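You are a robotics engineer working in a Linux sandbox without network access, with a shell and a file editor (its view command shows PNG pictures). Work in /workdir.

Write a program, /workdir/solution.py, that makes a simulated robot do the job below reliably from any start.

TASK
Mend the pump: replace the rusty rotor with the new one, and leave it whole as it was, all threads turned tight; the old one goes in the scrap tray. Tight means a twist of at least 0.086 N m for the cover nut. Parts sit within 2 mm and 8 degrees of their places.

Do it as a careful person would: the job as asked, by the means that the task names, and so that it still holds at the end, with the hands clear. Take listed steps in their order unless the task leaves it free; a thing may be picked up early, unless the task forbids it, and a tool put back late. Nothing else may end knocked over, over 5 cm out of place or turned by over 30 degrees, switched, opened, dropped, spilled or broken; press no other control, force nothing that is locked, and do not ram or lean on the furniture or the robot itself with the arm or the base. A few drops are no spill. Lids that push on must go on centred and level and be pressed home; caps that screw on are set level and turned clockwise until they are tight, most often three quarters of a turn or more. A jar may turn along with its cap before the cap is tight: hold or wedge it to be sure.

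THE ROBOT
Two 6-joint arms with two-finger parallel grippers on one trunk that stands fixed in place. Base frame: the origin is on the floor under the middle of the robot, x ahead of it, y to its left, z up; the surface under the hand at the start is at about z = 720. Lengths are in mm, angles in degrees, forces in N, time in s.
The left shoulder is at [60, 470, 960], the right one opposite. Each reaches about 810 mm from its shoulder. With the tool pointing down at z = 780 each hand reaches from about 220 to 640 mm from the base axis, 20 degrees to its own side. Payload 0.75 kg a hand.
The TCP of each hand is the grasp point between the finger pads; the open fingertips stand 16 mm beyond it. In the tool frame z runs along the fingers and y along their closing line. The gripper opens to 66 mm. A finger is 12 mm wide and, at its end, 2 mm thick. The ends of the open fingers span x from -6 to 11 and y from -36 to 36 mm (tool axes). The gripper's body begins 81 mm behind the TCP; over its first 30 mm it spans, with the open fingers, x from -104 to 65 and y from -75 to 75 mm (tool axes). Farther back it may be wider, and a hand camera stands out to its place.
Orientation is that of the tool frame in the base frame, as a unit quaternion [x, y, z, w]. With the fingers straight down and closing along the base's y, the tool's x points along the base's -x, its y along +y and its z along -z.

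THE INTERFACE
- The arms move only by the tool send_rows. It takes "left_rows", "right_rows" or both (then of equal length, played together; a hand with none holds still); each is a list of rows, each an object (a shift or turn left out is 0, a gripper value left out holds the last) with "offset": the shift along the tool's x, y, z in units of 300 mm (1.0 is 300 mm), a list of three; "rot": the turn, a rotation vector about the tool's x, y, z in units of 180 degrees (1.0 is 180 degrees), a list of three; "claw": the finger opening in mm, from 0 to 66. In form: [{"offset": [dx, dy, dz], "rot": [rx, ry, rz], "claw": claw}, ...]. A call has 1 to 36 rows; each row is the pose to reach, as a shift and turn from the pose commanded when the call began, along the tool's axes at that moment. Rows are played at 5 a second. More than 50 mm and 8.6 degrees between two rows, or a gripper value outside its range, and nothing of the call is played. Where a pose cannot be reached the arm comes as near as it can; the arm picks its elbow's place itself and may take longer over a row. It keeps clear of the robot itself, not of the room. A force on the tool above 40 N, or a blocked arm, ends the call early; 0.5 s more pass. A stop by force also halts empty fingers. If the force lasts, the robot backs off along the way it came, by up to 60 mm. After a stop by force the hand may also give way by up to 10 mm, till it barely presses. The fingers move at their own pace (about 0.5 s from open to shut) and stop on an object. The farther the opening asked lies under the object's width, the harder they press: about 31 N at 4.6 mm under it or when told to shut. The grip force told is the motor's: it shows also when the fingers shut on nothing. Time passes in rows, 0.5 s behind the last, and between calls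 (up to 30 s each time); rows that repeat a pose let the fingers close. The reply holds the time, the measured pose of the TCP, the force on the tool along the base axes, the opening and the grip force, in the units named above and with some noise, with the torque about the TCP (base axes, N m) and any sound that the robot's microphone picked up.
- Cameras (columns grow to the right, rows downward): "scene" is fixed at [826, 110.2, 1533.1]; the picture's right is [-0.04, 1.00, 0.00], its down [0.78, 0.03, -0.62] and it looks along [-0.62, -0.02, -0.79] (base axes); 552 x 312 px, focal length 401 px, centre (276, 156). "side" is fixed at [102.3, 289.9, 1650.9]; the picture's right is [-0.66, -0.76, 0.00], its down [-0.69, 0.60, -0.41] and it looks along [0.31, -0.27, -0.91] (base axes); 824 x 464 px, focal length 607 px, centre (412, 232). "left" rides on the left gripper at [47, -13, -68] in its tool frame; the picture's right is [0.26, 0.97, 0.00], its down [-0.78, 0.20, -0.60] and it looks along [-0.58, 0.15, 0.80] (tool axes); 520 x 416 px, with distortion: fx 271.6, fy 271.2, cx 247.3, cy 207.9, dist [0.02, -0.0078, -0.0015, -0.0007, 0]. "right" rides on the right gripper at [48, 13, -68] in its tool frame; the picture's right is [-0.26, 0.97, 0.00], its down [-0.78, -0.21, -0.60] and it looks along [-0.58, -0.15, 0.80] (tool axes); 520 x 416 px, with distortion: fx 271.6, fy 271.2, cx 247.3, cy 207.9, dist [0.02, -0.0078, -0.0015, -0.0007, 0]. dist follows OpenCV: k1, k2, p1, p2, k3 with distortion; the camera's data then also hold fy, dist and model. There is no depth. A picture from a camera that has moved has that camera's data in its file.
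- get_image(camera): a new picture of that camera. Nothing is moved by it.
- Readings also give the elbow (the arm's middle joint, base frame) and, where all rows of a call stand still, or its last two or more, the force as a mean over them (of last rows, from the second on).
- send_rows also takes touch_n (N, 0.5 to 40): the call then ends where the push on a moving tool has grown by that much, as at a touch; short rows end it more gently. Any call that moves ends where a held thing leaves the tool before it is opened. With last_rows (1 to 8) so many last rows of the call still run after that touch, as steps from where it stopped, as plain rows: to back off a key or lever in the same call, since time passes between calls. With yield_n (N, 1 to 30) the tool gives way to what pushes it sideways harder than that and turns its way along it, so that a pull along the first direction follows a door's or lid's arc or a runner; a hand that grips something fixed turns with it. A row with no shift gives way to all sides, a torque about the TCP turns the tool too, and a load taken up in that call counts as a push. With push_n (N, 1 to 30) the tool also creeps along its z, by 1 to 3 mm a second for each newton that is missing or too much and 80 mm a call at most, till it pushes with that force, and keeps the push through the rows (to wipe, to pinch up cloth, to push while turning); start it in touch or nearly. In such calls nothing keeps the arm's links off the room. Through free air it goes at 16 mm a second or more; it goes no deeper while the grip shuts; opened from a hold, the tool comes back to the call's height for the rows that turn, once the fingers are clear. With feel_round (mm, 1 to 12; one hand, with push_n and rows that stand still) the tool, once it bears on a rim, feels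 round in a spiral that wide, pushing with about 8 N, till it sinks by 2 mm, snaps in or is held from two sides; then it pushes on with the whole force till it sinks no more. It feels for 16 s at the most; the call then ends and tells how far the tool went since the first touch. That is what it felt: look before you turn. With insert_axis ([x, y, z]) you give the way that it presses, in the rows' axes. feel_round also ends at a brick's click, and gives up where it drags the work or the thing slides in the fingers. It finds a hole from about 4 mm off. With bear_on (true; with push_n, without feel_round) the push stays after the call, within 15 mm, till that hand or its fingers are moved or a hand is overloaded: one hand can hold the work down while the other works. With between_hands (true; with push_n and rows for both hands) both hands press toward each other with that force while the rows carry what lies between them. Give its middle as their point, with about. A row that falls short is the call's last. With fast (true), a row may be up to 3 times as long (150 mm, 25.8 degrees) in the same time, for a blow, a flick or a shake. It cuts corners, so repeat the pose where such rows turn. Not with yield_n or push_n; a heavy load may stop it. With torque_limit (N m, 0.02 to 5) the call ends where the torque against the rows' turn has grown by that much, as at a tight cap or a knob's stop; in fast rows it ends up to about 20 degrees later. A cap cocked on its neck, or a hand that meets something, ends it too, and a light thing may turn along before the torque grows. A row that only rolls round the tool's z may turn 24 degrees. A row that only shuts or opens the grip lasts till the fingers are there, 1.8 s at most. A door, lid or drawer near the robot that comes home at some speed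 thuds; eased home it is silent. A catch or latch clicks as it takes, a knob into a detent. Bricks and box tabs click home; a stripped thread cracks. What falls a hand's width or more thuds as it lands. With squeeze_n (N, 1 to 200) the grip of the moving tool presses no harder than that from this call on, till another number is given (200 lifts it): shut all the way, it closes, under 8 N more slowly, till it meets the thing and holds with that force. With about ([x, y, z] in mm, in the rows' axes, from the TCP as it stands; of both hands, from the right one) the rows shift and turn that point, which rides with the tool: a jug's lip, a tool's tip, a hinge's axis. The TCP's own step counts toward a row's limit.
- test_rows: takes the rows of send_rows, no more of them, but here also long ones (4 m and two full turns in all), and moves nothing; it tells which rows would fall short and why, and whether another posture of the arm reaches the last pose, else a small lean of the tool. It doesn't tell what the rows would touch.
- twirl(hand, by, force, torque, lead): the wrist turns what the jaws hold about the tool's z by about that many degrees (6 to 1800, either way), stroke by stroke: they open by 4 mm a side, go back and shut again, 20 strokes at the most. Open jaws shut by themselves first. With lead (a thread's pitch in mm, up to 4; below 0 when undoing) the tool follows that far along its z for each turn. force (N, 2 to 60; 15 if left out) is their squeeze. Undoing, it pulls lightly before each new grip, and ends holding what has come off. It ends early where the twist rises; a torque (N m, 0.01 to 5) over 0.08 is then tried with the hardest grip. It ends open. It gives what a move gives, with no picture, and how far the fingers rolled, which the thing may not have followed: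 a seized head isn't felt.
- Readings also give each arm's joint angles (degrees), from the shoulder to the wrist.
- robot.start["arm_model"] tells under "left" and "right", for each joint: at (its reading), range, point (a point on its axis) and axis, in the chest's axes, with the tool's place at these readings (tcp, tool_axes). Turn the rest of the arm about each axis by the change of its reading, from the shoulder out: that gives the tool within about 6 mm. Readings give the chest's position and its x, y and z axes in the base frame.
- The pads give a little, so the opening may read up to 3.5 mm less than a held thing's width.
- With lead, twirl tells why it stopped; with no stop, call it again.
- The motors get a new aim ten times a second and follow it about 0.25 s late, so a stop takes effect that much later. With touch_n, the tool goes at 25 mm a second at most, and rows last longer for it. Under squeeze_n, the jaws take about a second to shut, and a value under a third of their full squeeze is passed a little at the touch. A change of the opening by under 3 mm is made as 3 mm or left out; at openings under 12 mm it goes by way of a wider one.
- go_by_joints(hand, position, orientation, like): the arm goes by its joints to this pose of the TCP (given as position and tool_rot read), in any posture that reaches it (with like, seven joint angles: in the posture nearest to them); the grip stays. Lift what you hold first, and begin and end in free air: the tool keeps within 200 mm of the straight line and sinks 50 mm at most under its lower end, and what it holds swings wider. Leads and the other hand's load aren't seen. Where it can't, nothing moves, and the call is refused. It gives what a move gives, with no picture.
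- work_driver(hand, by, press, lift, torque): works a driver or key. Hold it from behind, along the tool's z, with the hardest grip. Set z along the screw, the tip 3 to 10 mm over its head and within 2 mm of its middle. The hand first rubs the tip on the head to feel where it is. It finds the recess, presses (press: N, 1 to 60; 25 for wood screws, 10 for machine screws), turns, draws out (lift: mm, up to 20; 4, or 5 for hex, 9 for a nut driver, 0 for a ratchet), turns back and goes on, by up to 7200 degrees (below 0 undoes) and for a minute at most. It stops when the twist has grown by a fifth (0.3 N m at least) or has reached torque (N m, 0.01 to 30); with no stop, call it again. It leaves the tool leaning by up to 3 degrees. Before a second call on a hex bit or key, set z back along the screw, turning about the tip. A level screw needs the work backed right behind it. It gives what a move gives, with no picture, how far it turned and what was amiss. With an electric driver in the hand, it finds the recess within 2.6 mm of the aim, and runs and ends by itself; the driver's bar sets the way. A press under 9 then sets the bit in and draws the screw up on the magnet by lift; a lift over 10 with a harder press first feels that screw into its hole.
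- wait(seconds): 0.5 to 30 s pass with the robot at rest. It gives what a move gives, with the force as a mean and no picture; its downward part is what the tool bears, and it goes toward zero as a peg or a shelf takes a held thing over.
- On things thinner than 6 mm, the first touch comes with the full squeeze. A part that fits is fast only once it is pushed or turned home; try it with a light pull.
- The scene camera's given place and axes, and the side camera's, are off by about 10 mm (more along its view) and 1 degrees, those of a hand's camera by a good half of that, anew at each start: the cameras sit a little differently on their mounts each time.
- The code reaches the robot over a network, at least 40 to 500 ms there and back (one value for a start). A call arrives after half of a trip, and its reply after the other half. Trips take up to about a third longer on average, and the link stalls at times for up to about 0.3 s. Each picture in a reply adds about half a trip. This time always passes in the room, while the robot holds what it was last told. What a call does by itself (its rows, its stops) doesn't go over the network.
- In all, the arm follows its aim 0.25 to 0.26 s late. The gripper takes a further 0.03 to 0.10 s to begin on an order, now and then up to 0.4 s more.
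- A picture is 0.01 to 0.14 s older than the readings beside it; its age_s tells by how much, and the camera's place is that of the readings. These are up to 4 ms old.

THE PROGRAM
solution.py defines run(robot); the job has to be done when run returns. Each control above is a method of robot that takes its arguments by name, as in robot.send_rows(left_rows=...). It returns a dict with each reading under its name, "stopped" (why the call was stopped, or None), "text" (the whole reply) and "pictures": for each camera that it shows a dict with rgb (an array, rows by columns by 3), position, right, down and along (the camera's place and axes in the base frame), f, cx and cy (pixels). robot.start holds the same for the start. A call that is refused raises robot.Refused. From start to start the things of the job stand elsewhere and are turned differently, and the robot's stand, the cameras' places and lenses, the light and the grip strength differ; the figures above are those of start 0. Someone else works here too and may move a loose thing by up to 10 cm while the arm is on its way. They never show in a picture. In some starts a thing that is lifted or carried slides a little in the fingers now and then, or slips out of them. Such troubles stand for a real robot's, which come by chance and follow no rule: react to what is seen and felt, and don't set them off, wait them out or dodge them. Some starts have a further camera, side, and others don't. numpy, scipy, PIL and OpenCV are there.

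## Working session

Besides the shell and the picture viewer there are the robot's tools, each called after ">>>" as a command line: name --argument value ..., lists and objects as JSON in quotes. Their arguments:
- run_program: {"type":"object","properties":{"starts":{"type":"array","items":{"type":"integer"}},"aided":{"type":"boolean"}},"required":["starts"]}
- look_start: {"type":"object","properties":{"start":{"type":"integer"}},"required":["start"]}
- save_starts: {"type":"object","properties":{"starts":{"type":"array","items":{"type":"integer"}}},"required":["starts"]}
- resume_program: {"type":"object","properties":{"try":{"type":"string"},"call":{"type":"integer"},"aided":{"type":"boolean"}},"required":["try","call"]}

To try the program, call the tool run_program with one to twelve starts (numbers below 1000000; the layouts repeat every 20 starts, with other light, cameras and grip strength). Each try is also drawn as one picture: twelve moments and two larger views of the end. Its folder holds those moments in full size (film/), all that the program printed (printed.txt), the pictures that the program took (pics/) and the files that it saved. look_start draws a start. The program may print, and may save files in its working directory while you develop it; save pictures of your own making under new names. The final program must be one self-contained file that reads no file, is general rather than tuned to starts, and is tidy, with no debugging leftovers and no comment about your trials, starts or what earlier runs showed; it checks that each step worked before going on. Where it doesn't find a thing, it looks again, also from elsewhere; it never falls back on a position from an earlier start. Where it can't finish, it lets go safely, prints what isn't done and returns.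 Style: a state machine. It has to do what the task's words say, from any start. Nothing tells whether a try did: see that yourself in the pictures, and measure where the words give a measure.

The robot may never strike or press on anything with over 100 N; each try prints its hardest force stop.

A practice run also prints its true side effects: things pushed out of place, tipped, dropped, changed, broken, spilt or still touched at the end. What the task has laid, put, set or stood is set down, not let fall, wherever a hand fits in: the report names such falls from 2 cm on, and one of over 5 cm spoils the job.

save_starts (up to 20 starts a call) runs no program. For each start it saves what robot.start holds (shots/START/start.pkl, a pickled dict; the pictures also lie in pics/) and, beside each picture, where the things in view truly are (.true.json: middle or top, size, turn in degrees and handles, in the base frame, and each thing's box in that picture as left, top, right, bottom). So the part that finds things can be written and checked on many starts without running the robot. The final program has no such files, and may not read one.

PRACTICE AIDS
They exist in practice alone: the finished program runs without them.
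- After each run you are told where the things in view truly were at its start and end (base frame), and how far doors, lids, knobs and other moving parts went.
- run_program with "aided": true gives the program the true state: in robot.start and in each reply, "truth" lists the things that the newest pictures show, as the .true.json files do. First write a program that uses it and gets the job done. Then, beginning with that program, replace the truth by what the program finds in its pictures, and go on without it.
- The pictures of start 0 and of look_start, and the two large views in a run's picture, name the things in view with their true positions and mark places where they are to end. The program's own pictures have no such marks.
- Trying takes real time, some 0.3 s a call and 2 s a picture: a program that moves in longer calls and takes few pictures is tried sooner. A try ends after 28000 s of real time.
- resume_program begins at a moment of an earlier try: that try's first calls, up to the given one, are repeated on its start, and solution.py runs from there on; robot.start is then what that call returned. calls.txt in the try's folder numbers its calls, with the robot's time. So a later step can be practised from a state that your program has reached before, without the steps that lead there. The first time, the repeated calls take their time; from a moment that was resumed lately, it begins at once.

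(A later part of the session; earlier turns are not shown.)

```bash
cd /workdir && sed -n 640,1180p solution.py
```

```text
            if joints[2] < JOINT_LOW[2] + 8:
                goal = pose(5 * inward) @ goal
            elif joints[4] > JOINT_HIGH[4] - 4:
                goal = nudged(goal, np.r_[0, 0, 0, 2 * unit(np.cross(UP, goal[:3, 2]))])
        excess = self.joints_for(goal)[5] - np.clip(self.joints_for(goal)[5], JOINT_LOW[5] + 1, JOINT_HIGH[5] - 1)
        return turned(goal, -self.sign * excess)

    def roll_left(self, way, tool=None):
        """How far the wrist can roll on, counter-clockwise for way 1 and clockwise for -1."""
        return JOINT_HIGH[5] + way * self.sign * (self.joints if tool is None else self.joints_for(tool))[5]

    def upright(self, place, yaw=0.0):
        """The tool pointing down at a place, turned by yaw from the robot's forward direction."""
        return pose(place, turn_z(yaw + yaw_of(self.base)) @ DOWN)

    # Motion

    def _friction(self, joints):
        """How far each joint sags from its command, and half the band in which it sticks."""
        tool = self._forward(joints)
        sag = 0.00285 * norm((tool[:3, 3] - self.shoulder)[:2])
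        return np.array([0, sag, 0.42, 0, 0, 0]), np.array([0.1, 0.42 + sag / 2, 0.33, 0.1, 0.1, 0.15])

    def _play(self, changes, opening=None, **options):
        """Shift and turn the command in its own axes, row by row; tells whether all rows ran."""
        rows = [{"offset": (row[:3] / 300).tolist(), "rot": (row[3:] / 180).tolist()} for row in changes]
        if opening is not None:
            rows[0]["claw"] = float(np.clip(opening, 0, 66))
        self._read(self.robot.send_rows(**{self.name + "_rows": rows}, **options))
        self.command = self.command @ nudged(pose(), changes[-1])
        ran = not self.reply["stopped"] and "out of reach" not in self.reply["text"]
        if not ran:
            self.command = self._forward(self.joints - 0.75 * self._friction(self.joints)[0])
            self.command_known = False
        if self.held and not -3.5 < self.opening - self.held.hold.width < 6:
            part = self.release()
            part.lost, part.dropped, part.seated = True, True, False
            raise Trouble(f"the {part.name} slipped out of the fingers")
        return ran

    def _send(self, path, **options):
        """Command the poses of these joint angles in turn; the first is neared in steps if it is far."""
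        def change_to(joints):
            return difference(inverse(self.command) @ self._forward(joints), pose())

        first = change_to(path[0])
        steps = int(max(norm(first[:3]) / 49, norm(first[3:]) / 8.5)) + 1
        near = steps == 1 or self._play(np.outer(np.arange(1, steps) / steps, first))
        return near and self._play([change_to(joints) for joints in path], **options)

    def _aim(self, joints, course):
        """The command under which the arm, moving on this course, has these joint angles."""
        sag, band = self._friction(joints)
        return joints - sag + band * np.clip(course / 0.15, -1, 1)

    def roll(self, angle, pace=20.0, **options):
        """Turn the wrist alone, counter-clockwise as seen from behind the hand."""
        angles = np.r_[np.linspace(0, angle, int(abs(angle) / pace) + 2)[1:], angle]
        return self._play(np.outer(angles, [0, 0, 0, 0, 0, -1]), **options)

    def anchor(self):
        """In free air, replace a command that a stop has left unknown by a known one."""
        if self.command_known:
            return
        joints = self._aim(self.joints, 0)
        command = self._forward(joints)
        with suppress(self.robot.Refused):
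            self._read(self.robot.go_by_joints(
                hand=self.name, position=command[:3, 3].tolist(), like=np.insert(joints, 2, 0).tolist(),
                orientation=Rotation.from_matrix(command[:3, :3]).as_quat().tolist()))
            self.command, self.command_known = command, not self.reply["stopped"]

    def move(self, goal, pace=20.0, opening=None):
        """Go straight to a pose, to within a few millimetres, by pace mm a row."""
        if not self.reaches(goal):
            raise Trouble(f"the {self.name} hand can't reach that far")
        twist = self.sign * (self.joints[5] - self.joints_for(goal)[5])
        going = abs(twist) < 100 or self.roll(twist - 40 * np.sign(twist))
        start = self.tool
        change = difference(goal, start)
        count = int(max(norm(change[:3]) / pace, norm(change[3:]) / 6)) + 1
        path = np.array([self.joints_for(nudged(start, change * share)) for share in np.linspace(0, 1, count + 1)])
        aims = [self._aim(joints, course * count) for joints, course in zip(path[1:], np.diff(path, axis=0))]
        for first in range(0, count, 35):
            piece = aims[first:first + 35]
            going = going and self._send(piece + piece[-1:], opening=opening)
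        if not going:
            raise Trouble(f"the {self.name} hand was stopped on its way")

    def correct(self, goal, press=0.0):
        """One feedback step toward a near pose, stepping over each joint's sticking band.

        With press, shoulder and elbow don't steer but bear down by that many degrees more.
        """
        weights = np.array([3, 3, 0 if press else 3, 1.5, 1.5, 4])
        slopes = self._slopes(self.joints) * weights[:, None] * (BEARING * press == 0)
        error = difference(self._forward(self.joints_for(goal)), self._forward(self.joints))
        step = np.linalg.solve(slopes.T @ slopes + 2 * np.eye(6), slopes.T @ (error * weights))
        sag, band = self._friction(self.joints)
        command = self._backward(self.command)
        slack = np.maximum(band - np.sign(step) * (command + sag - self.joints), 0)
        command += slack * np.clip(step / [0.04, 0.15, 0.15, 0.15, 0.1, 0.2], -1, 1) ** 3 + press * BEARING
        shares = np.r_[np.linspace(0, 1, int(abs(error[2]) / 2) + 2)[1:], 1]
        if not self._send(command + 0.85 * np.outer(shares, step)):
            raise Trouble(f"the {self.name} hand was stopped")

    def settle(self, goal, across=0.5, height=1.5, tries=10):
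        """Correct until the tool rests at the goal, or on something; tells whether it is at the goal."""
        for attempt in range(tries):
            error, leeway = difference(goal, self.tool), 1 + max(attempt - 3, 0) / 6
            if max(norm(error[:2]) / across, abs(error[2]) / height, norm(error[3:]) / 1.2) < leeway:
                return True
            if self.pressing() > 1:
                break
            self.correct(goal)
        return False

    def lift(self, height, pull, step=7.0):
        """Creep straight up, pulling with at most so many newtons; tells whether the hand got there."""
        start = self.tool
        for _ in range(int(2 * height / step) + 8):
            risen = self.tool[2, 3] - start[2, 3]
            if risen > height or self.pull > pull:
                break
            self.correct(raised(start, risen + step))
        return risen > height

    def lower(self, goal, step=3.0, across=0.7):
        """Creep straight down to the goal; tells whether something bore the hand before that."""
        stuck = 0
        for _ in range(50):
            error = difference(goal, self.tool)
            if error[2] > -0.7 or stuck >= 3:
                break
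            on_course = norm(error[:2]) < across and self.pressing() > -0.6
            drop = min(step if on_course else 1.5, -error[2])
            self.correct(raised(goal, -error[2] - drop), 0.25 * bool(stuck))
            sunk = goal[2, 3] - self.tool[2, 3] - error[2]
            if sunk < 1.3 and self.pull < -9:
                stuck += 2
            else:
                stuck = stuck + 1 if sunk < 0.4 and (stuck or self.pressing() > 0) else 0
        return stuck >= 3

    def wiggle(self, radius, twist):
        """Circle once with the fingertips, twisting to and fro, under the push that the hand has."""
        command, phases = self._backward(self.command), np.arange(12) * np.pi / 6
        slopes = np.linalg.pinv(self._slopes(self.joints) * (BEARING == 0))
        changes = np.zeros((14, 6))
        changes[:12, :2], changes[:12, 5] = circle(radius, corners=12), twist * np.sin(2 * phases)
        self._send(command + changes @ slopes.T)

    def pressing(self):
        """By how many degrees the shoulder's command bears down beyond its sticking band."""
        return self._backward(self.command)[1] - self._aim(self.joints, 1)[1]

    def relax(self, push=0.0):
        """Centre each joint in its sticking band; a push of 1 or -1 just about sinks or lifts the hand."""
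        self._send([self._aim(self.joints, 0) + push * self._friction(self.joints)[1] * (BEARING > 0)])

    def jaws(self, opening):
        """Set the fingers; a stop halts them, so the order is then given once more."""
        if not any(self._play(np.zeros((3, 6)), opening) for _ in range(2)):
            raise Trouble(f"the {self.name} fingers were stopped")

    def release(self):
        """Count the held part as left where it is now, and give it."""
        part, self.held = self.held, None
        part.pose = self.tool @ self.grip
        return part

    # Sight

    def _camera(self, view, calibration):
        return self._tool(calibration, view.joints) @ self._lens(calibration)

    def look(self):
        view = View(self.robot.get_image(camera=self.name)["pictures"][self.name])
        view.joints = self.joints
        view.camera = self._camera(view, self.calibration)
        view.maps["free"] = view.beside(finger_bulk(self.opening), 2, self._lens(self.calibration))
        return view

    def sight_fingers(self):
        """Find the camera's place on the hand from the fingers at three openings."""
        shots = []
        for opening in (20, 42, 66):
            self.jaws(opening)
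            view = View(self.robot.get_image(camera=self.name)["pictures"][self.name])
            shots.append((view, fingers(self.opening, colour="dark"), self._lens))
        shifts = grid(np.arange(-18, 19, 1.5), np.arange(-18, 19, 1.5), np.arange(-28, 29, 4)) @ self.mount[:3, :3].T
        contrast = 0
        for view, solids, _ in shots:
            dark = cv2.GaussianBlur((view.maps["value"] < 90).astype(np.float32), (0, 0), 2)
            for _, points, outward, _ in visible_edges(view, solids, self.mount):
                for side in (-1, 1):
                    probes = (points + 2 * side * outward)[::4] - shifts[:, None]
                    contrast = contrast - side * view.sample(dark, view.project(probes, self.mount)).sum(1)
        guess = np.r_[self.calibration[:9], shifts[np.argmax(contrast)], 0, 0, 0]
        fit = Fit(shots, self.calibration, self.doubt, (10, 6, 3, 2), guess)
        if fit.score > 0.6:
            self.calibration, self.doubt = fit.values, fit.covariance
        return fit.score > 0.6

    def sight_pump(self, view, solids, search=0):
        """Refine the calibration on the pump, sought up to search mm from where it should be."""
        shots = [(view, solids, functools.partial(self._camera, view))]
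        doubt = self.doubt + spread([0, 0.02, 0.03, 0.08, 0.08, 0.1], [0.25] * 3, [0] * 6)
        fits = [Fit(shots, self.calibration, doubt, (8, 4, 2, 2))]
        steps = np.arange(-search, search + 1, 2.5)
        shifts = grid(steps, steps, [0])
        for roll in np.arange(-search, search + 1, 30) / 5 if search else ():
            guess = self.calibration + roll * np.eye(15)[5]
            view.camera = self._camera(view, guess)
            guess[6:9] -= shifts[pump_likeness(view, shifted_poses(shifts)).argmax()]
            fits.append(Fit(shots, self.calibration, doubt, (16, 12, 8, 8, 5, 3, 2, 2), guess))
        fit = max(fits, key=lambda fit: fit.hits * fit.score)
        found = fit.score > 0.5 and fit.hits > 50
        if found:
            self.calibration, self.doubt = fit.values, fit.covariance
        view.camera = self._camera(view, self.calibration)
        return found

    def recalibrate(self, views, solids, calibration, doubt):
        """Begin anew from an earlier calibration, and fit it to all views at once; tells whether they agree."""
        shots = [(view, solids, functools.partial(self._camera, view)) for view in views]
        fit = Fit(shots, calibration, doubt, (8, 5, 3, 2, 2), self.calibration)
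        self.calibration, self.doubt = fit.values, fit.covariance
        for view in views:
            view.camera = self._camera(view, self.calibration)
        return fit.score > 0.65


# ---------------------------------------------------------------- the things and the room on the bench

CELL = 3.0
TABLE = grid(np.arange(-300, 330, CELL), np.arange(-420, 420, CELL), [0]).reshape(-1, int(840 / CELL), 3)
ROBOT_BODY = Solid(rectangle(127, 560), 0, 125, step=500)  # from under the middle between the shoulders


class Thing:
    """A loose thing: its shape, the poses in which it rests on a level surface, and where it is.

    It looks the same after a turn by period. Each fall is a tilt and a roll in which it may lie.
    It counts as found where at least least_score of its outline shows.
    """
    least_score, shiny = 0.5, False

    def __init__(self, name, solids, period, falls=(), bulk=None):
        self.name, self.solids, self.bulk, self.period = name, solids, bulk or solids, period
        self.pose, self.seat = pose(), None
        self.lost, self.hidden, self.seated = True, False, False
        self.corners = np.vstack([solid.corners for solid in solids])
        self.centre = (self.corners.min(0) + self.corners.max(0)) / 2
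        self.radius = np.linalg.norm(self.corners - self.centre, axis=1).max()
        self.rests = [pose()] + [self.lying(tilt, roll) for tilt, roll in falls]

    def lying(self, tilt, roll):
        return self.laid(turn_y(tilt) @ turn_z(roll))

    def laid(self, rotation):
        """The pose in which the thing, so turned, just touches the table under its middle."""
        return pose(-np.r_[rotation[:2] @ self.centre, (self.corners @ rotation[2]).min()], rotation)

    def headings(self, rest):
        """A rest turned all round, finely enough for a search."""
        radius = np.linalg.norm(apply(rest, self.corners)[:, :2], axis=1).max()
        period = self.period if abs(rest[2, 2]) > 0.99 else 360
        count = int(np.ceil(period / max(300 / radius, 10)))
        return [pose(rotation=turn_z(period * k / count)) @ rest for k in range(count)]

    def tilted(self, tilts):
        """The thing tilted by each of some angles about its middle, coarsely in all ways."""
        return [pose(rotation=turn_z(way) @ turn_y(tilt) @ turn_z(roll)) @ pose(-self.centre)
                for tilt in tilts for way in np.arange(0, 359, 30 / max(np.sin(np.radians(tilt)), 0.01))
                for roll in range(0, self.period, 30)]

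    def middle(self):
        return apply(self.pose, self.centre)

    def on_pump(self):
        x, y, z = apply(self.pose, self.corners).T
        return bool(np.any((np.abs(x) < 42) & (np.abs(y) < 64) & (z > 45)))


class Hold:
    """A way to hold a part, with the grasps that turn and tilt the tool about a point on it.

    The point comes to lie at pad, given as the tool's x and z. The fingers come down opened by spare
    more than the width that they read on the part. Tilted, they keep higher up as rise tells, to
    clear the face below. Only grasps tilted by no more than lean serve in and out of the part's seat.
    """

    def __init__(self, point, pad, width, yaws, tilts, *, spare=14, rise=5, lean=0):
        self.point, self.width, self.opening = np.array(point, float), width, width + spare
        angles = grid(tilts, yaws, [0])[:, :2]
        self.straight = np.abs(angles[:, 0]) <= lean
        self.grasps = np.array([
            pose(self.point + rise * (np.abs(turn_y(tilt)[2]).sum() - 1) * UP, turn_z(yaw) @ turn_y(tilt) @ DOWN)
            @ pose([-pad[0], 0, -pad[1]]) for tilt, yaw in angles])


POKES = Hold((0, 0, 8), (2.8, 10.6), 0, range(0, 360, 15), range(-45, 46, 15)).grasps


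class Part(Thing):
    """A part of the pump with its seat there, its holds from the best on, and those to turn it over by."""
    takes_fingers = False  # whether its bore is wide enough for the shut fingers
    slide = 0  # how much farther than other parts it can slide down in the fingers

    def __init__(self, name, solids, period, falls, seat, holds, rim_holds=()):
        super().__init__(name, solids, period, falls)
        self.pose, self.seat = seat, seat
        self.lost, self.seated, self.tight, self.dropped = False, True, False, False
        self.holds, self.hold, self.rim_holds = holds, holds[0], rim_holds

    def turn_from_seat(self):
        return wrap(yaw_of(inverse(self.seat) @ self.pose), self.period)

    def overturned(self):
        return bool(self.rim_holds) and tilt_of(self.pose) > 80

    def overhang(self, tool):
        """How far the part stands above the fingertips."""
        tips = np.vstack([finger.corners for finger in fingers(self.hold.width)])
        return apply(self.pose, self.corners)[:, 2].max() - apply(tool, tips)[:, 2].min()


def make_parts():
    """The two nuts, the cover, the rusty rotor and the new one."""
    round_about, slight, steep = range(0, 360, 15), range(-40, 41, 10), range(-120, 121, 10)
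    by_flats = [Hold((0, 0, 9), (0.8, 10.6), 12.2, range(0, 360, 60), slight, spare=spare) for spare in (14, 6)]
    by_flange = [Hold((0, 0, 0.8), (2.6, 12.1), 16.2, range(0, 360, 10), range(60, 301, 10), spare=8, rise=0)]
    by_boss = [Hold((0, 0, 16), (2.3, 10.6), 27.3, round_about, slight, lean=20)]
    by_bore_and_edge = [Hold(21 * turn_z(way)[:, 0], pad, 31.3, (way + 90, way + 270), [tilt], spare=8, rise=0)
                        for ways in ((0, 180), (28, 152, 208, 332))
                        for tilt, pad in ((220, (-0.2, 11.5)), (180, (2.55, 11.8)), (150, (4.6, 13))) for way in ways]
    by_shaft = [Hold((0, 0, height), (2.3, 10.6), 13.2, round_about, steep, spare=spare, lean=30)
                for height, spare in ((41, 14), (41, 6), (33, 6), (53, 6))]
    on_studs = [pose([*stud, COVER_TOP], turn_z(30)) for stud in STUDS[::-1]]
    nuts = [Part("nut", NUT, 60, [(102, 30), (93, 0), (180, 0)], seat, by_flats, by_flange) for seat in on_studs]
    cover = Part("cover", COVER, 180, [(180, 0)], pose(BODY_TOP * UP), by_boss, by_bore_and_edge)
    old = Part("rusty rotor", rotor("rust", "outline"), 90, [(101, 45)], pose(ROTOR_FOOT * UP), by_shaft)
    new = Part("new rotor", rotor("any", "all"), 90, [(101, 45)], pose(ROTOR_FOOT * UP), by_shaft)
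    new.lost, new.seated, new.shiny = True, False, True
    cover.least_score, cover.takes_fingers = 0.65, True
    old.slide = new.slide = 15
    return nuts, cover, old, new


@functools.lru_cache(None)
def hand_points(opening):
    """Points on the fingers, the gripper's body, its camera and the wrist, in the tool frame."""
    rings = [finger.corners for length in (8, 16, 28, 40, 55) for finger in fingers(opening, length)]
    plates = [(-22, 22, 76, -81), (-42, 65, 32, -81), (38, 72, 30, -58), (-104, -50, 24, -98)]
    plates += [(-112, -104, 24, z) for z in (-107, -116, -125, -134)]
    body = [grid(np.linspace(x0, x1, (x1 - x0) // 12 + 2), np.linspace(-y, y, y // 6 + 2), [z])
            for x0, x1, y, z in plates]
    wrist = grid([-104, -45, 0, 65], [-35, 0, 35], [-140]), grid([-45, 45], [-45, 45], [-200])
    return np.unique(np.vstack([*rings, *finger_bulk(opening)[2:], *body, *wrist]), axis=0)


def cells(points):
    """The indices of the table's cells under points."""
    index = np.round((points[..., :2] - TABLE[0, 0, :2]) / CELL).astype(int)
    return tuple(np.moveaxis(np.clip(index, 0, np.array(TABLE.shape[:2]) - 1), -1, 0))


def depth_within(mask):
    return cv2.distanceTransform(mask.astype(np.uint8), cv2.DIST_L2, 5) * CELL


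def tops_of(solids):
    """How high the solids stand on each cell of the table."""
    tops = np.zeros(TABLE.shape[:2], np.float32)
    for solid in sorted(solids, key=lambda solid: solid.corners[:, 2].max()):
        outline = cv2.convexHull(np.array(cells(solid.corners)[::-1], np.int32).T)
        cv2.fillConvexPoly(tops, outline, float(solid.corners[:, 2].max()))
    return tops


class TableMap:
    """Which cells are bare table: an even grey in the nearest views, in one stretch with the pump."""

    def __init__(self):
        self.votes = np.zeros((2, *TABLE.shape[:2]))
        self.bare = None

    def update(self, views, solids):
        self.votes *= 0.25
        for view in views:
            pixels, free = view.project(TABLE), view.beside([solid.corners for solid in solids], 3)
            weight = view.shows(pixels) * view.sample(free, pixels) / np.square(TABLE - view.camera[:3, 3]).sum(2)
            self.votes += [weight * view.sample(view.plainness(), pixels), weight]
        plain = self.votes[0] / (self.votes[1] + 1e-30)
        from_known = depth_within(tops_of(solids) == 0)
        plain[from_known < 13] = 1
        labels = cv2.connectedComponents((depth_within(plain > 0.7) > 21).astype(np.uint8))[1]
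        from_stretch = depth_within(labels != labels[cells(np.zeros(3))])
        self.bare = (np.minimum(from_stretch, from_known) < 33) & (cv2.medianBlur(np.float32(plain), 5) > 0.4)


class Room:
    """How high things stand on the table; what is neither bare nor known is taken for a steep heap."""

    def __init__(self, bare, solids):
        tops, unknown = tops_of(solids), ~bare
        self.heights = np.where(unknown & (tops == 0), np.minimum(22 + 1.2 * depth_within(unknown), 240), tops)
        self.widened = [cv2.dilate(self.heights, np.ones((size, size))) for size in (1, 5, 9)]

    def clearance(self, points, widen=0):
        return (points[..., 2] - self.widened[widen][cells(points)]).min(-1)

    def strain(self, arm, tools, opening):
        """How ill each pose suits an arm, by lean, stretch and nearness to things; infinite if it can't be."""
        able = arm.reaches(tools, 6) & arm.reaches(raised(tools, 70), 3) & (tools[:, 2, 2] < -0.3)
        joints, points = arm.joints_for(tools)[able], apply_each(tools[able], hand_points(opening))
        under = cells(points)
        touching = np.array([(points[..., 2] - heights[under]).min(1) < 1 for heights in self.widened])
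        costs = np.full(len(tools), np.inf)
        costs[able] = (np.where(touching[0], np.inf, 3 * touching[1] + touching[2]) + self.heights[under].max(1) / 150
                       + 6 * np.arccos(np.minimum(-tools[able, 2, 2], 1)) + np.maximum(52 - joints[:, 2], 0) ** 2 / 100
                       + np.maximum(np.abs(joints[:, 3]) - 135, 0) / 4
                       + np.maximum(25 - joints[:, 4], 0) / 3 + np.abs(joints[:, 5]) / 400)
        return costs

    def free_spots(self, part, rests, level=0.0, near=(0, 0), apart=40):
        """Poses in which a part has room on the surface at this level, each with a cost."""
        room, places = depth_within(self.heights == level), TABLE[::3, ::3].reshape(-1, 3) + level * UP
        spots = []
        for rest in (pose(rotation=turn_z(yaw)) @ rest for rest in rests for yaw in range(0, 360, 45)):
            rim = hull(apply(rest, part.corners)[:, :2])
            gaps = room[cells(places[:, None, :2] + np.r_[rim, rim[::3] / 2])].min(1)
            costs = 40 / np.clip(gaps, 10, 45) + np.linalg.norm(places[:, :2] - near, axis=1) / 100
            costs += np.where(gaps < 10, np.inf, np.maximum(places[:, 0] - 80, 0) / 40)
            for _ in range(40):
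                best = costs.argmin()
                if np.isfinite(costs[best]):
                    spots.append((pose(places[best]) @ rest, costs[best]))
                costs[np.linalg.norm(places - places[best], axis=1) < apart] = np.inf
        return spots

    def route(self, arms, part, goals, into_seat):
        """The first leg of the easiest way to bring a part to one of the goals, each a pose with a cost.

        Chooses the part's hold. Gives the arm, the grasp, where the leg ends, and whether that is
        a goal or a stop on the table.
        """
        for hold in part.rim_holds if part.overturned() else part.holds:
            part.hold = hold
            leg = self._first_leg(arms, part, goals, into_seat)
            if leg:
                return leg
        raise Trouble(f"no hand can move the {part.name} from where it is")

    def push(self, arms, part):
        """The easiest push of shut fingers that gives a part more room: the arm and its first and last pose."""
        corners = apply(part.pose, part.corners)
        foot = np.r_[part.middle()[:2], corners[:, 2].min()]
        corners = corners - foot
        gaps = depth_within(self.heights < foot[2] + 3)
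        by_bore = part.takes_fingers and abs(part.pose[2, 2]) > 0.95
        best, least = None, np.inf
        for way in np.c_[circle(1, corners=24), np.zeros(24)]:
            front = foot + 0.7 * corners[corners @ way > 0]
            blocked = any(gaps[cells(front + step * way)].min() == 0 for step in range(15, 51, 7))
            room = gaps[cells(foot + 0.7 * corners + 50 * way)].min()
            touch = (corners[:, 2].max() - 7.5) * UP if by_bore else ((corners @ way).min() - 9) * way
            tools = pose(foot + touch) @ POKES
            for arm in arms if room and not blocked else ():
                costs = np.mean([self.strain(arm, pose(step * way) @ tools, 0) for step in range(0, 61, 10)], 0)
                if costs.min() + 100 / room < least:
                    tool, least = tools[costs.argmin()], costs.min() + 100 / room
                    best = arm, tool, pose(60 * way) @ tool
        if best is None:
            raise Trouble(f"no hand can move the {part.name} from where it is")
        return best

    def _first_leg(self, arms, part, goals, into_seat):
        def strains(place):
            return np.hstack([self.strain(arm, place @ part.hold.grasps, part.hold.opening) for arm in arms])

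        ways = [(arm, grasp) for arm in arms for grasp in part.hold.grasps]
        leaning = np.where(np.tile(part.hold.straight, len(arms)), 0, np.inf)
        picks = strains(part.pose) + (leaning if part.seated else 0)
        if np.isinf(picks).all():
            return None
        costs = np.array([strains(goal) + cost + (leaning if into_seat else 0) for goal, cost in goals])
        for stops in range(3):
            if not goals:
                break
            if np.isfinite(picks + costs).any():
                goal, way = np.unravel_index(np.argmin(picks + costs), costs.shape)
                return (*ways[way], goals[goal][0], stops == 0)
            if stops == 0:
                rests = part.rests[:1 if part.rim_holds and not part.overturned() else 2]
                goals = self.free_spots(part, rests, apart=28)
                halts = np.array([strains(goal) + cost / 2 for goal, cost in goals]).reshape(-1, len(ways))
            costs = halts + (halts + costs.min(0)).min(1, keepdims=True)
        return None


# ---------------------------------------------------------------- the skills

NARROW = (2, 2, 2)
NEAR = (6, 4, 2, 2)
FAR = (12, 8, 5, 3, 2, 2)
IN_PLACE = [0.3, 0.3, 0.1, 0.1, 0.1, 0.5]
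STANDING = [4, 4, 0.1, 0.1, 0.1, 8]
ASKEW = [4, 4, 4, 8, 8, 8]
IN_HAND = [0.7, 0.3, 2.5, 0.5, 4, 1.5]
ROTOR_LEEWAY = 5
COCKED = 7
TIGHT_TWIST = 0.16
PINCH_TURN = 5  # how far beyond whole turns a nut goes till it has that twist
LOOKOUT_RANGE = np.array([110, 220])
BACKED_OFF = pose([0, 0, -70])


class Mechanic:
    """Knows where the things are, and how to look for them, carry them and turn them."""

    def __init__(self, robot):
        self.robot = robot
        self.nuts, self.cover, self.old, self.new = make_parts()
        self.parts = [self.cover, self.old, self.new, *self.nuts]
        self.tray = Thing("scrap tray", TRAY, 180, bulk=TRAY_BULK)
        self.things = [self.tray, *self.parts]
        self.obstacles = []
        self.arms = [Arm(robot, name) for name in ("right", "left")]
        self.working = list(self.arms)
        self.table = TableMap()
        self.hemmed_in = None

    # What is where

    def scenery(self, without=None):
        """All known solids; the seated cover and the housing, unless a lost cover may hide it, are landmarks."""
        for arm in self.arms:
            if arm.held:
                arm.held.pose = arm.tool @ arm.grip
```

```bash
cd /workdir && sed -n 1180,1560p solution.py
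```

```text
                arm.held.pose = arm.tool @ arm.grip
        landmark = COVER[0] if self.cover.seated else None
        housing = [solid.at(pose(), solid.flat and self.cover.lost) for solid in HOUSING]
        return housing + [solid.at(thing.pose, solid is not landmark) for thing in self.things
                          if thing is not without and not thing.lost for solid in thing.bulk]

    def room(self, without=None, more=()):
        right, left = (arm.calibration[6:9] + apply(arm.base, arm.shoulder) for arm in self.arms)
        body = ROBOT_BODY.at(pose((right + left) / 2 * [1, 1, 0], turn_z(heading(left - right) - 90)))
        return Room(self.table.bare, [*self.scenery(without), *self.obstacles, body, *more])

    def look(self, arm, search=0):
        """Take a picture with a hand, and set the arm right by the pump if it shows."""
        view = arm.look()
        view.shows_pump = arm.sight_pump(view, self.scenery(), search)
        return view

    def look_round(self, arm, place):
        """Four views from above a place, with the wrist rolled on in between."""
        goal = arm.within_reach(arm.upright(place))
        way = 1 if arm.roll_left(1) > arm.roll_left(-1) else -1
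        self.travel(arm, turned(goal, way * (307 - arm.roll_left(way, goal))), None if arm.held else 66)
        views = []
        while len(views) < 4:
            if views and not arm.roll(90 * way):
                raise Trouble(f"the {arm.name} hand was stopped")
            views.append(self.look(arm))
            if arm.held:
                views[-1].maps["free"] *= views[-1].beside([apply(arm.tool @ arm.grip, arm.held.corners)], 8)
        return views

    def calibrate(self, arm):
        """Set an arm right by views of its fingers and of the pump; gives those of the pump and the table."""
        self.travel(arm, arm.within_reach(arm.upright([-15, -55 * arm.sign, 165])))
        if not arm.sight_fingers():
            raise Trouble(f"the {arm.name} camera doesn't show the fingers")
        by_fingers = arm.calibration, arm.doubt
        views = [self.look(arm, 60)]
        if not views[0].shows_pump:
            raise Trouble("the pump isn't where it seemed to be")
        for x, y, z, yaw in ((-10, 50, 150, 80), (-15, 50, 135, 0), (-20, 0, 160, -70)):
            arm.move(arm.within_reach(arm.upright([x, -y * arm.sign, z], yaw * arm.sign)))
            views.append(self.look(arm, 15))
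        views += self.look_round(arm, [-30, -150 * arm.sign, 200])
        if not arm.recalibrate(views, self.scenery(), *by_fingers):
            raise Trouble(f"the {arm.name} camera's views of the pump don't agree")
        return views

    def best_fit(self, thing, views, guesses, doubt, reaches=NEAR, axes=np.eye(3)):
        """The best fit from some guesses; a shiny thing is also sought narrowly, lest its highlights mislead."""
        others = self.scenery(thing)
        fits = (fit_pose(views, thing.solids + [solid.at(inverse(guess), True) for solid in others],
                         guess, doubt, steps, axes)
                for guess in guesses for steps in [reaches] + [NARROW] * thing.shiny)
        return max(fits, key=lambda fit: fit.hits * fit.score)

    def sight(self, thing, views, doubt, reaches=NEAR, axes=np.eye(3), guesses=None):
        """Fit a thing's pose anew; tells whether it is about where it was thought to be."""
        fit = self.best_fit(thing, views, guesses or [thing.pose], doubt, reaches, axes)
        if fit.score > 0.4:
            thing.pose = fit.pose
        return fit.score > 0.4

    def sight_loose(self, part, view, reaches=NEAR):
        """Sight a part that rests on something; one that stands may be turned otherwise than it seemed."""
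        yaws = (0, -15, 15, 30) if abs(part.pose[2, 2]) > 0.7 else [0]
        return self.sight(part, [view], STANDING, reaches, guesses=[turned(part.pose, yaw) for yaw in yaws])

    def is_gone(self, thing, views):
        """Whether the views show a thing's place without the thing."""
        fit = self.best_fit(thing, views, [thing.pose], [2, 2, 1.5, 1, 1, 5])
        return fit.visible > 40 and fit.hits < 0.33 * fit.visible

    def props(self, thing, within):
        """How high whatever might bear a thing stands, up to some distance from each cell of the table."""
        tops = np.maximum(tops_of(self.scenery(thing)), 22 * ~self.table.bare)
        return cv2.dilate(tops, np.ones((int(2 * within / CELL),) * 2))

    def guesses(self, thing, views, rests, within):
        """Yield likely poses of a thing: first in one of these rests on some surface, then propped up anyhow."""
        tops = tops_of(self.scenery(thing))
        away = np.linalg.norm(TABLE[..., :2] - thing.middle()[:2], axis=2)
        near = (depth_within(~self.table.bare) < 25 + thing.radius / 2) & (away < within)
        places = np.r_[TABLE[near], (TABLE + tops[..., None] * UP)[near & (tops > 0)]]
        seats = [] if thing.seat is None else [thing.seat[:3, 3]]
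        corners = apply(thing.pose, thing.corners)
        sunk = (tops[cells(corners)] - corners[:, 2]).max()
        resting = [raised(thing.pose, sunk * (abs(sunk) < 6))]
        for seat in seats:
            resting += likely_poses(views, thing.solids, thing.headings(pose()), seat + grid([0], [0], range(24)), 3)
        for rest in rests:
            rough = likely_poses(views, thing.solids, thing.headings(rest), places, 30)
            resting += shaken_home(views, thing.solids, rough, [2, 2, 0, 0, 0, 7], 10)
        yield resting
        props = self.props(thing, thing.radius)
        near &= (away < 130) & (TABLE[..., :2] % 6 == 0).all(2)
        places = np.vstack([TABLE[near & (props + thing.radius * (props > 0) > z - 8)] + z * UP
                            for z in range(6, 100, 6)])
        rough = likely_poses(views, thing.solids, thing.tilted(range(0, 181, 30)), places, 60, 2.5)
        propped = shaken_home(views, thing.solids, rough, [2, 2, 2, 7, 7, 7], 10)
        for seat in seats:
            places = seat + thing.centre + grid(range(-12, 13, 4), range(-12, 13, 4), range(0, 21, 4))
            rough = likely_poses(views, thing.solids, thing.tilted((15, 30)), places, 15, 2.5)
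            propped += shaken_home(views, thing.solids, rough, [2, 2, 2, 7, 7, 7], 3)
        yield propped

    def merit(self, thing, views, fit):
        """How well a fit shows a thing, best where the table was bare; 0 if it is sunk in something or floats."""
        corners = apply(fit.pose, thing.corners)
        core = apply(fit.pose, np.outer((0, 1, 1.7) if thing is self.cover else (1, 1.7), thing.centre))
        below = self.props(thing, 8)[cells(corners)]
        sunk = corners[:, 2].min() < -4 or any(solid.contains(point) for solid in HOUSING[:3] for point in core)
        if sunk or (corners[:, 2] - below).min() > 8:
            return 0
        hits = fit.hits
        if thing is self.cover:  # its outline is the same from both sides, so its boss has to tell
            boss = fit_pose(views, BOSS, fit.pose, IN_PLACE, (2,))
            hits += boss.hits - boss.visible / 4
        return hits / max(fit.visible, 220) * (1 + 0.25 * np.mean(below == 0))

    def find(self, thing, views, within=np.inf, upright=False):
        """Search views for a thing, up to some distance from where it was; tells whether it shows."""
        others = [part for part in self.parts if part not in (thing, self.cover) and not part.lost]
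        views = [view.without([apply(part.pose, part.corners) for part in others]) for view in views]
        best, best_merit = None, thing.least_score
        for guesses in self.guesses(thing, views, thing.rests[:1] if upright else thing.rests, within):
            for guess in guesses + [guess @ pose(8 * UP, DOWN) for guess in guesses if thing is self.cover]:
                fit = self.best_fit(thing, views, [guess], STANDING, NEAR[1:])
                askew = self.best_fit(thing, views, [fit.pose], ASKEW, FAR[1:])
                merits = self.merit(thing, views, fit), self.merit(thing, views, askew) - 0.05
                change = difference(askew.pose, fit.pose)
                if max(merits) > best_merit:
                    propped = merits[1] > merits[0] + 0.05 and (not -4 < change[2] < 3 or norm(change[3:5]) > 5)
                    best, best_merit = (askew if propped else fit).pose, max(merits)
            if upright or best_merit > thing.least_score + 0.1:
                break
        if best is not None:
            thing.pose = turned(best, 180 * (thing is self.cover and best[:3, 0] @ thing.pose[:3, 0] < 0))
        return best is not None

    def seek(self, thing, views):
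        """Look for a lost thing: in these views, then where it last was, then all over the table."""
        def look_at(place, height):
            arm = min(self.arms, key=lambda arm: (not arm.held, 60 * (arm not in self.working) + arm.sign * place[1]))
            place = place - np.clip(norm(place) - 110, 0, 50) * unit(place)
            return self.look_round(arm, np.r_[place / max(norm(place / LOOKOUT_RANGE), 1), height])

        stations = [(thing.middle()[:2], 160), ((-40, -200), 190), ((-40, 200), 190), ((-100, 0), 200), ((90, 0), 200)]
        for station in stations + [None]:
            if self.find(thing, views):
                close = look_at(thing.middle()[:2], 165)
                if self.find(thing, close, 25):
                    thing.lost = thing.hidden = False
                    return close
            if station:
                views = look_at(np.array(station[0], float), station[1]) + views[:8]
        thing.hidden = True
        return []

    def note_seated(self, part):
        """Tell from its pose whether a part sits in its place; a nut does once it is on its stud."""
        error = difference(part.pose, part.seat)
        height, tilt = (10, 6) if part in self.nuts else (1.3, 2.7)
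        part.seated = norm(error[:2]) < 2 and error[2] < height and tilt_of(part.pose) < tilt

    def in_tray(self, part):
        return bool(np.all(np.abs(apply(inverse(self.tray.pose), part.middle())) < [64, 54, 45]))

    def sight_held(self, arm):
        """See how the held part sits in the fingers by now; it may have slid down or turned in them."""
        part = arm.held
        view = self.look(arm)
        part.pose = arm.tool @ arm.grip
        guesses = [raised(part.pose, -slide) for slide in np.arange(0, np.clip(part.overhang(arm.tool) - 3, 1, 25), 7)]
        if part not in self.nuts and (part.on_pump() or not part.shiny):
            guesses += [turned(part.pose, yaw) for yaw in (-8, 8, -16, 16, -25, 25)]
        if self.sight(part, [view], IN_HAND, FAR, arm.tool[:3, :3], guesses):
            arm.grip = inverse(arm.tool) @ part.pose
        return view

    # Moving about

    def park(self, arm):
        self.travel(arm, arm.upright(apply(arm.base, [300, -arm.sign * 400, 1010])), 66, alone=False)
        self.working.remove(arm)

    def travel(self, arm, goal, opening=None, alone=True):
        """Go to a pose in free air over whatever is in the way, with the other arm parked."""
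        for other in [other for other in self.working if alone and other is not arm]:
            self.park(other)
        self.working += [arm] * (arm not in self.working)
        start = arm.tool
        marks = [goal]
        if self.table.bare is not None:
            room = self.room(self.arms[0].held or self.arms[1].held)
            points = hand_points(round(max(arm.opening, opening or 0)))
            if arm.held:
                corners = apply(arm.grip, arm.held.corners[::3])
                points = np.r_[points, corners, corners + [0, 0, arm.held.slide]]
            change = difference(goal, start)
            if abs(arm.joints_for(goal)[5] - arm.joints[5]) > 20:
                points = np.vstack([points @ turn_z(angle) for angle in range(0, 360, 20)])
            way = [nudged(start, change * share) for share in np.linspace(0, 1, int(norm(change[:3]) / 8) + 2)]
            lacking = np.array([12 - room.clearance(apply(mark, points), 1) for mark in way])
            if lacking.max() > 4:
                level = max(mark[2, 3] + lack for mark, lack in zip(way, lacking) if lack > 0)
                marks = [arm.within_reach(raised(end, level - end[2, 3])) for end in (start, goal)
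                         if level > end[2, 3] + 2] + marks
        for mark in marks:
            if norm(difference(mark, arm.tool)[:2]) > 20:
                arm.anchor()
            arm.move(mark, 12 if arm.held else 20, opening if mark is goal else None)

    # Picking and placing

    def spots_for(self, part, more=()):
        """Where a part that is out of the pump may be set down on the table."""
        return self.room(part, more).free_spots(part, part.rests[:1], near=part.seat[:2, 3])

    def tray_spots(self):
        room = self.room(self.old)
        floor = room.heights[cells(self.tray.pose[:3, 3])]
        return room.free_spots(self.old, self.old.rests, floor, self.tray.pose[:2, 3], apart=20)

    def arrange(self, part, goals, into_seat=False):
        """Choose the arm, grasp and goal for a part; if need be it is first stood elsewhere on the table."""
        for _ in range(4):
            try:
                arm, grasp, goal, direct = self.room(part).route(self.arms, part, goals, into_seat)
            except Trouble:
                self.hemmed_in = None if part.on_pump() or self.in_tray(part) else part
                raise
            if direct:
                return arm, grasp, goal
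            self.take(arm, part, grasp)
            self.set_down(arm, goal)
        raise Trouble(f"the {part.name} can't be brought to its place")

    def reach_for(self, arm, part, grasp):
        """Bring the open fingers down round a part, looking at it on the way."""
        above = part.overhang(part.pose @ grasp) + 8
        self.travel(arm, raised(part.pose @ grasp, above + 20), part.hold.opening)
        for height, reaches in ((above, FAR), (0, NEAR)):
            view = self.look(arm)
            if part.seated:
                self.sight(part, [view], IN_PLACE)
            elif not self.sight_loose(part, view, reaches) and self.is_gone(part, [view]):
                part.lost = True
                raise Trouble(f"the {part.name} is no longer where it was")
            arm.move(raised(part.pose @ grasp, height), 3)
        self.sight(part, [self.look(arm)], IN_PLACE if part.seated else STANDING)

    def grip(self, arm, part, grasp):
        """Shut the fingers on a part; they draw it into their middle."""
        for _ in range(4):
            if not arm.settle(part.pose @ grasp, 0.8, 1.4) or arm.pull < -12:
                arm.relax(-0.5)
            arm.jaws(part.hold.width - 12)
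            if abs(arm.opening / part.hold.width - 1) < 0.105:
                grip = inverse(arm.tool) @ part.pose
                arm.held, arm.grip = part, pose([0, -apply(grip, part.hold.point)[1], 0]) @ grip
                return
            arm.jaws(part.hold.opening)
            if part in self.nuts and part.seated:
                self.sight_nut(arm, part, 30)
            elif not (part.seated or self.sight_loose(part, self.look(arm))):
                break
        raise Trouble(f"the fingers missed the {part.name}")

    def take(self, arm, part, grasp):
        """Pick a part up, drawing it straight off if it is on the pump."""
        self.reach_for(arm, part, grasp)
        self.grip(arm, part, grasp)
        if not part.on_pump():
            arm.move(raised(arm.tool, 20), 3)
        elif not arm.lift(42 if part is self.cover else 27, 28):
            raise Trouble(f"the {part.name} is stuck")
        part.seated = False
        self.sight_held(arm)

    def let_go(self, arm):
        """Open the fingers and rise clear of the part."""
        arm.relax(0.5)
        part = arm.release()
        arm.jaws(part.hold.opening)
        arm.move(raised(arm.tool, part.overhang(arm.tool) + 15), 4)

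    def touch_down(self, arm, goal):
        """Lower the held part till the surface bears it."""
        arm.move(raised(goal, 10) @ inverse(arm.grip), 4)
        self.sight_held(arm)
        tool = goal @ inverse(arm.grip)
        arm.move(raised(tool, 3), 2)
        borne = arm.lower(raised(tool, -30), across=3)
        self.sight_held(arm)
        if not borne or arm.held.pose[2, 3] > goal[2, 3] + 5:
            raise Trouble(f"the {arm.held.name} doesn't come to stand at the right height")

    @contextmanager
    def shunning(self, arm, spot):
        """Keep off a spot from now on if the held part can't be brought there."""
        try:
            yield
        except Trouble:
            if arm.held:
                self.obstacles.append(Solid(circle(4, spot[:2, 3]), 0, TRAY_FLOOR + 1))
            raise

    def set_down(self, arm, goal):
        """Stand the held part on the table or in the tray."""
        part = arm.held
        with self.shunning(arm, goal):
            self.travel(arm, raised(goal, 34) @ inverse(arm.grip))
        view = self.sight_held(arm)
        if part is self.old and norm(goal[:2, 3] - self.tray.pose[:2, 3]) < 60:
            self.tray.lost = self.is_gone(self.tray, [view])
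            if self.tray.lost:
                raise Trouble("the scrap tray is no longer where it was")
        with self.shunning(arm, goal):
            self.touch_down(arm, goal)
        self.let_go(arm)
        part.pose = nudged(goal, difference(part.pose, goal) * [1, 1, 0, 0, 0, 1])
        if not self.sight_loose(part, self.look(arm)):
            part.lost = True
            raise Trouble(f"the {part.name} didn't stay as it was set down")

    def easiest(self, arm, spots, then=pose()):
        """The spot that suits the held part best, with room for the hand to move on by then."""
        room, tools = self.room(arm.held), np.reshape([spot for spot, _ in spots], (-1, 4, 4)) @ inverse(arm.grip)
        costs = [cost for _, cost in spots]
        for change in (pose(), then) if spots else ():
            costs = costs + room.strain(arm, tools @ change, arm.held.hold.opening) / 2
        if not np.isfinite(costs).any():
            raise Trouble(f"there is no room for the {arm.held.name}")
        return spots[np.argmin(costs)][0]

    def hand_over(self, giver, taker, grasp):
        """Let the other hand take the held cover by its boss; whichever hand is left empty withdraws."""
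        cover, rim_hold = self.cover, self.cover.hold
        cover.hold = cover.holds[0]
        try:
            self.travel(taker, cover.pose @ grasp @ BACKED_OFF, cover.hold.opening, alone=False)
            for gap, shifts in ((35, (-8, 0, 8)), (15, [0]), (0, [0])):
                guesses = [pose(shift) @ cover.pose for shift in grid(shifts, shifts, shifts)]
                if not self.sight(cover, [self.look(taker)], ASKEW, FAR, guesses=guesses):
                    raise Trouble(f"the {taker.name} camera doesn't show the cover")
                giver.grip = inverse(giver.tool) @ cover.pose
                taker.move(cover.pose @ grasp @ pose(-gap * UP), 4)
            self.grip(taker, cover, grasp)
            giver.release()
        finally:
            idle, opening = (giver, rim_hold.opening) if taker.held else (taker, cover.hold.opening)
            cover.hold = cover.hold if taker.held else rim_hold
            idle.jaws(opening)
            idle.move(idle.tool @ BACKED_OFF, 4)
            self.park(idle)

    def line_up(self, arm, goal):
        """Bring the held part just over a pose, however it sits in the fingers."""
        self.sight_held(arm)
        arm.move(raised(goal, 7) @ inverse(arm.grip), 2)
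        self.sight_held(arm)
        arm.settle(raised(goal, 4) @ inverse(arm.grip), 0.5, 2)

    def insert(self, arm, goal, entry, play, twist, tries=6):
        """Lower the held part to a pose in the pump; it first meets it entry mm higher up, and may catch there."""
        part, mouth = arm.held, raised(goal, entry)
        self.travel(arm, raised(mouth, 18 + part.slide) @ inverse(arm.grip))
        self.line_up(arm, mouth)
        for radius in (0, 1.0, 1.6, 2.2, 1.6, 2.8)[:tries]:
            if radius and tilt_of(part.pose) > COCKED:
                arm.lift(mouth[2, 3] + 7 - part.pose[2, 3], 28)
                self.line_up(arm, mouth)
            elif radius:
                arm.wiggle(radius, twist * radius)
            arm.lower(raised(goal, -4) @ inverse(arm.grip))
            self.sight_held(arm)
            if part.pose[2, 3] < goal[2, 3] + play and tilt_of(part.pose) < COCKED:
                part.seated = True
                return
        if part is self.new and part.pose[2, 3] < mouth[2, 3] + 4:  # the ring keeps it from toppling
```

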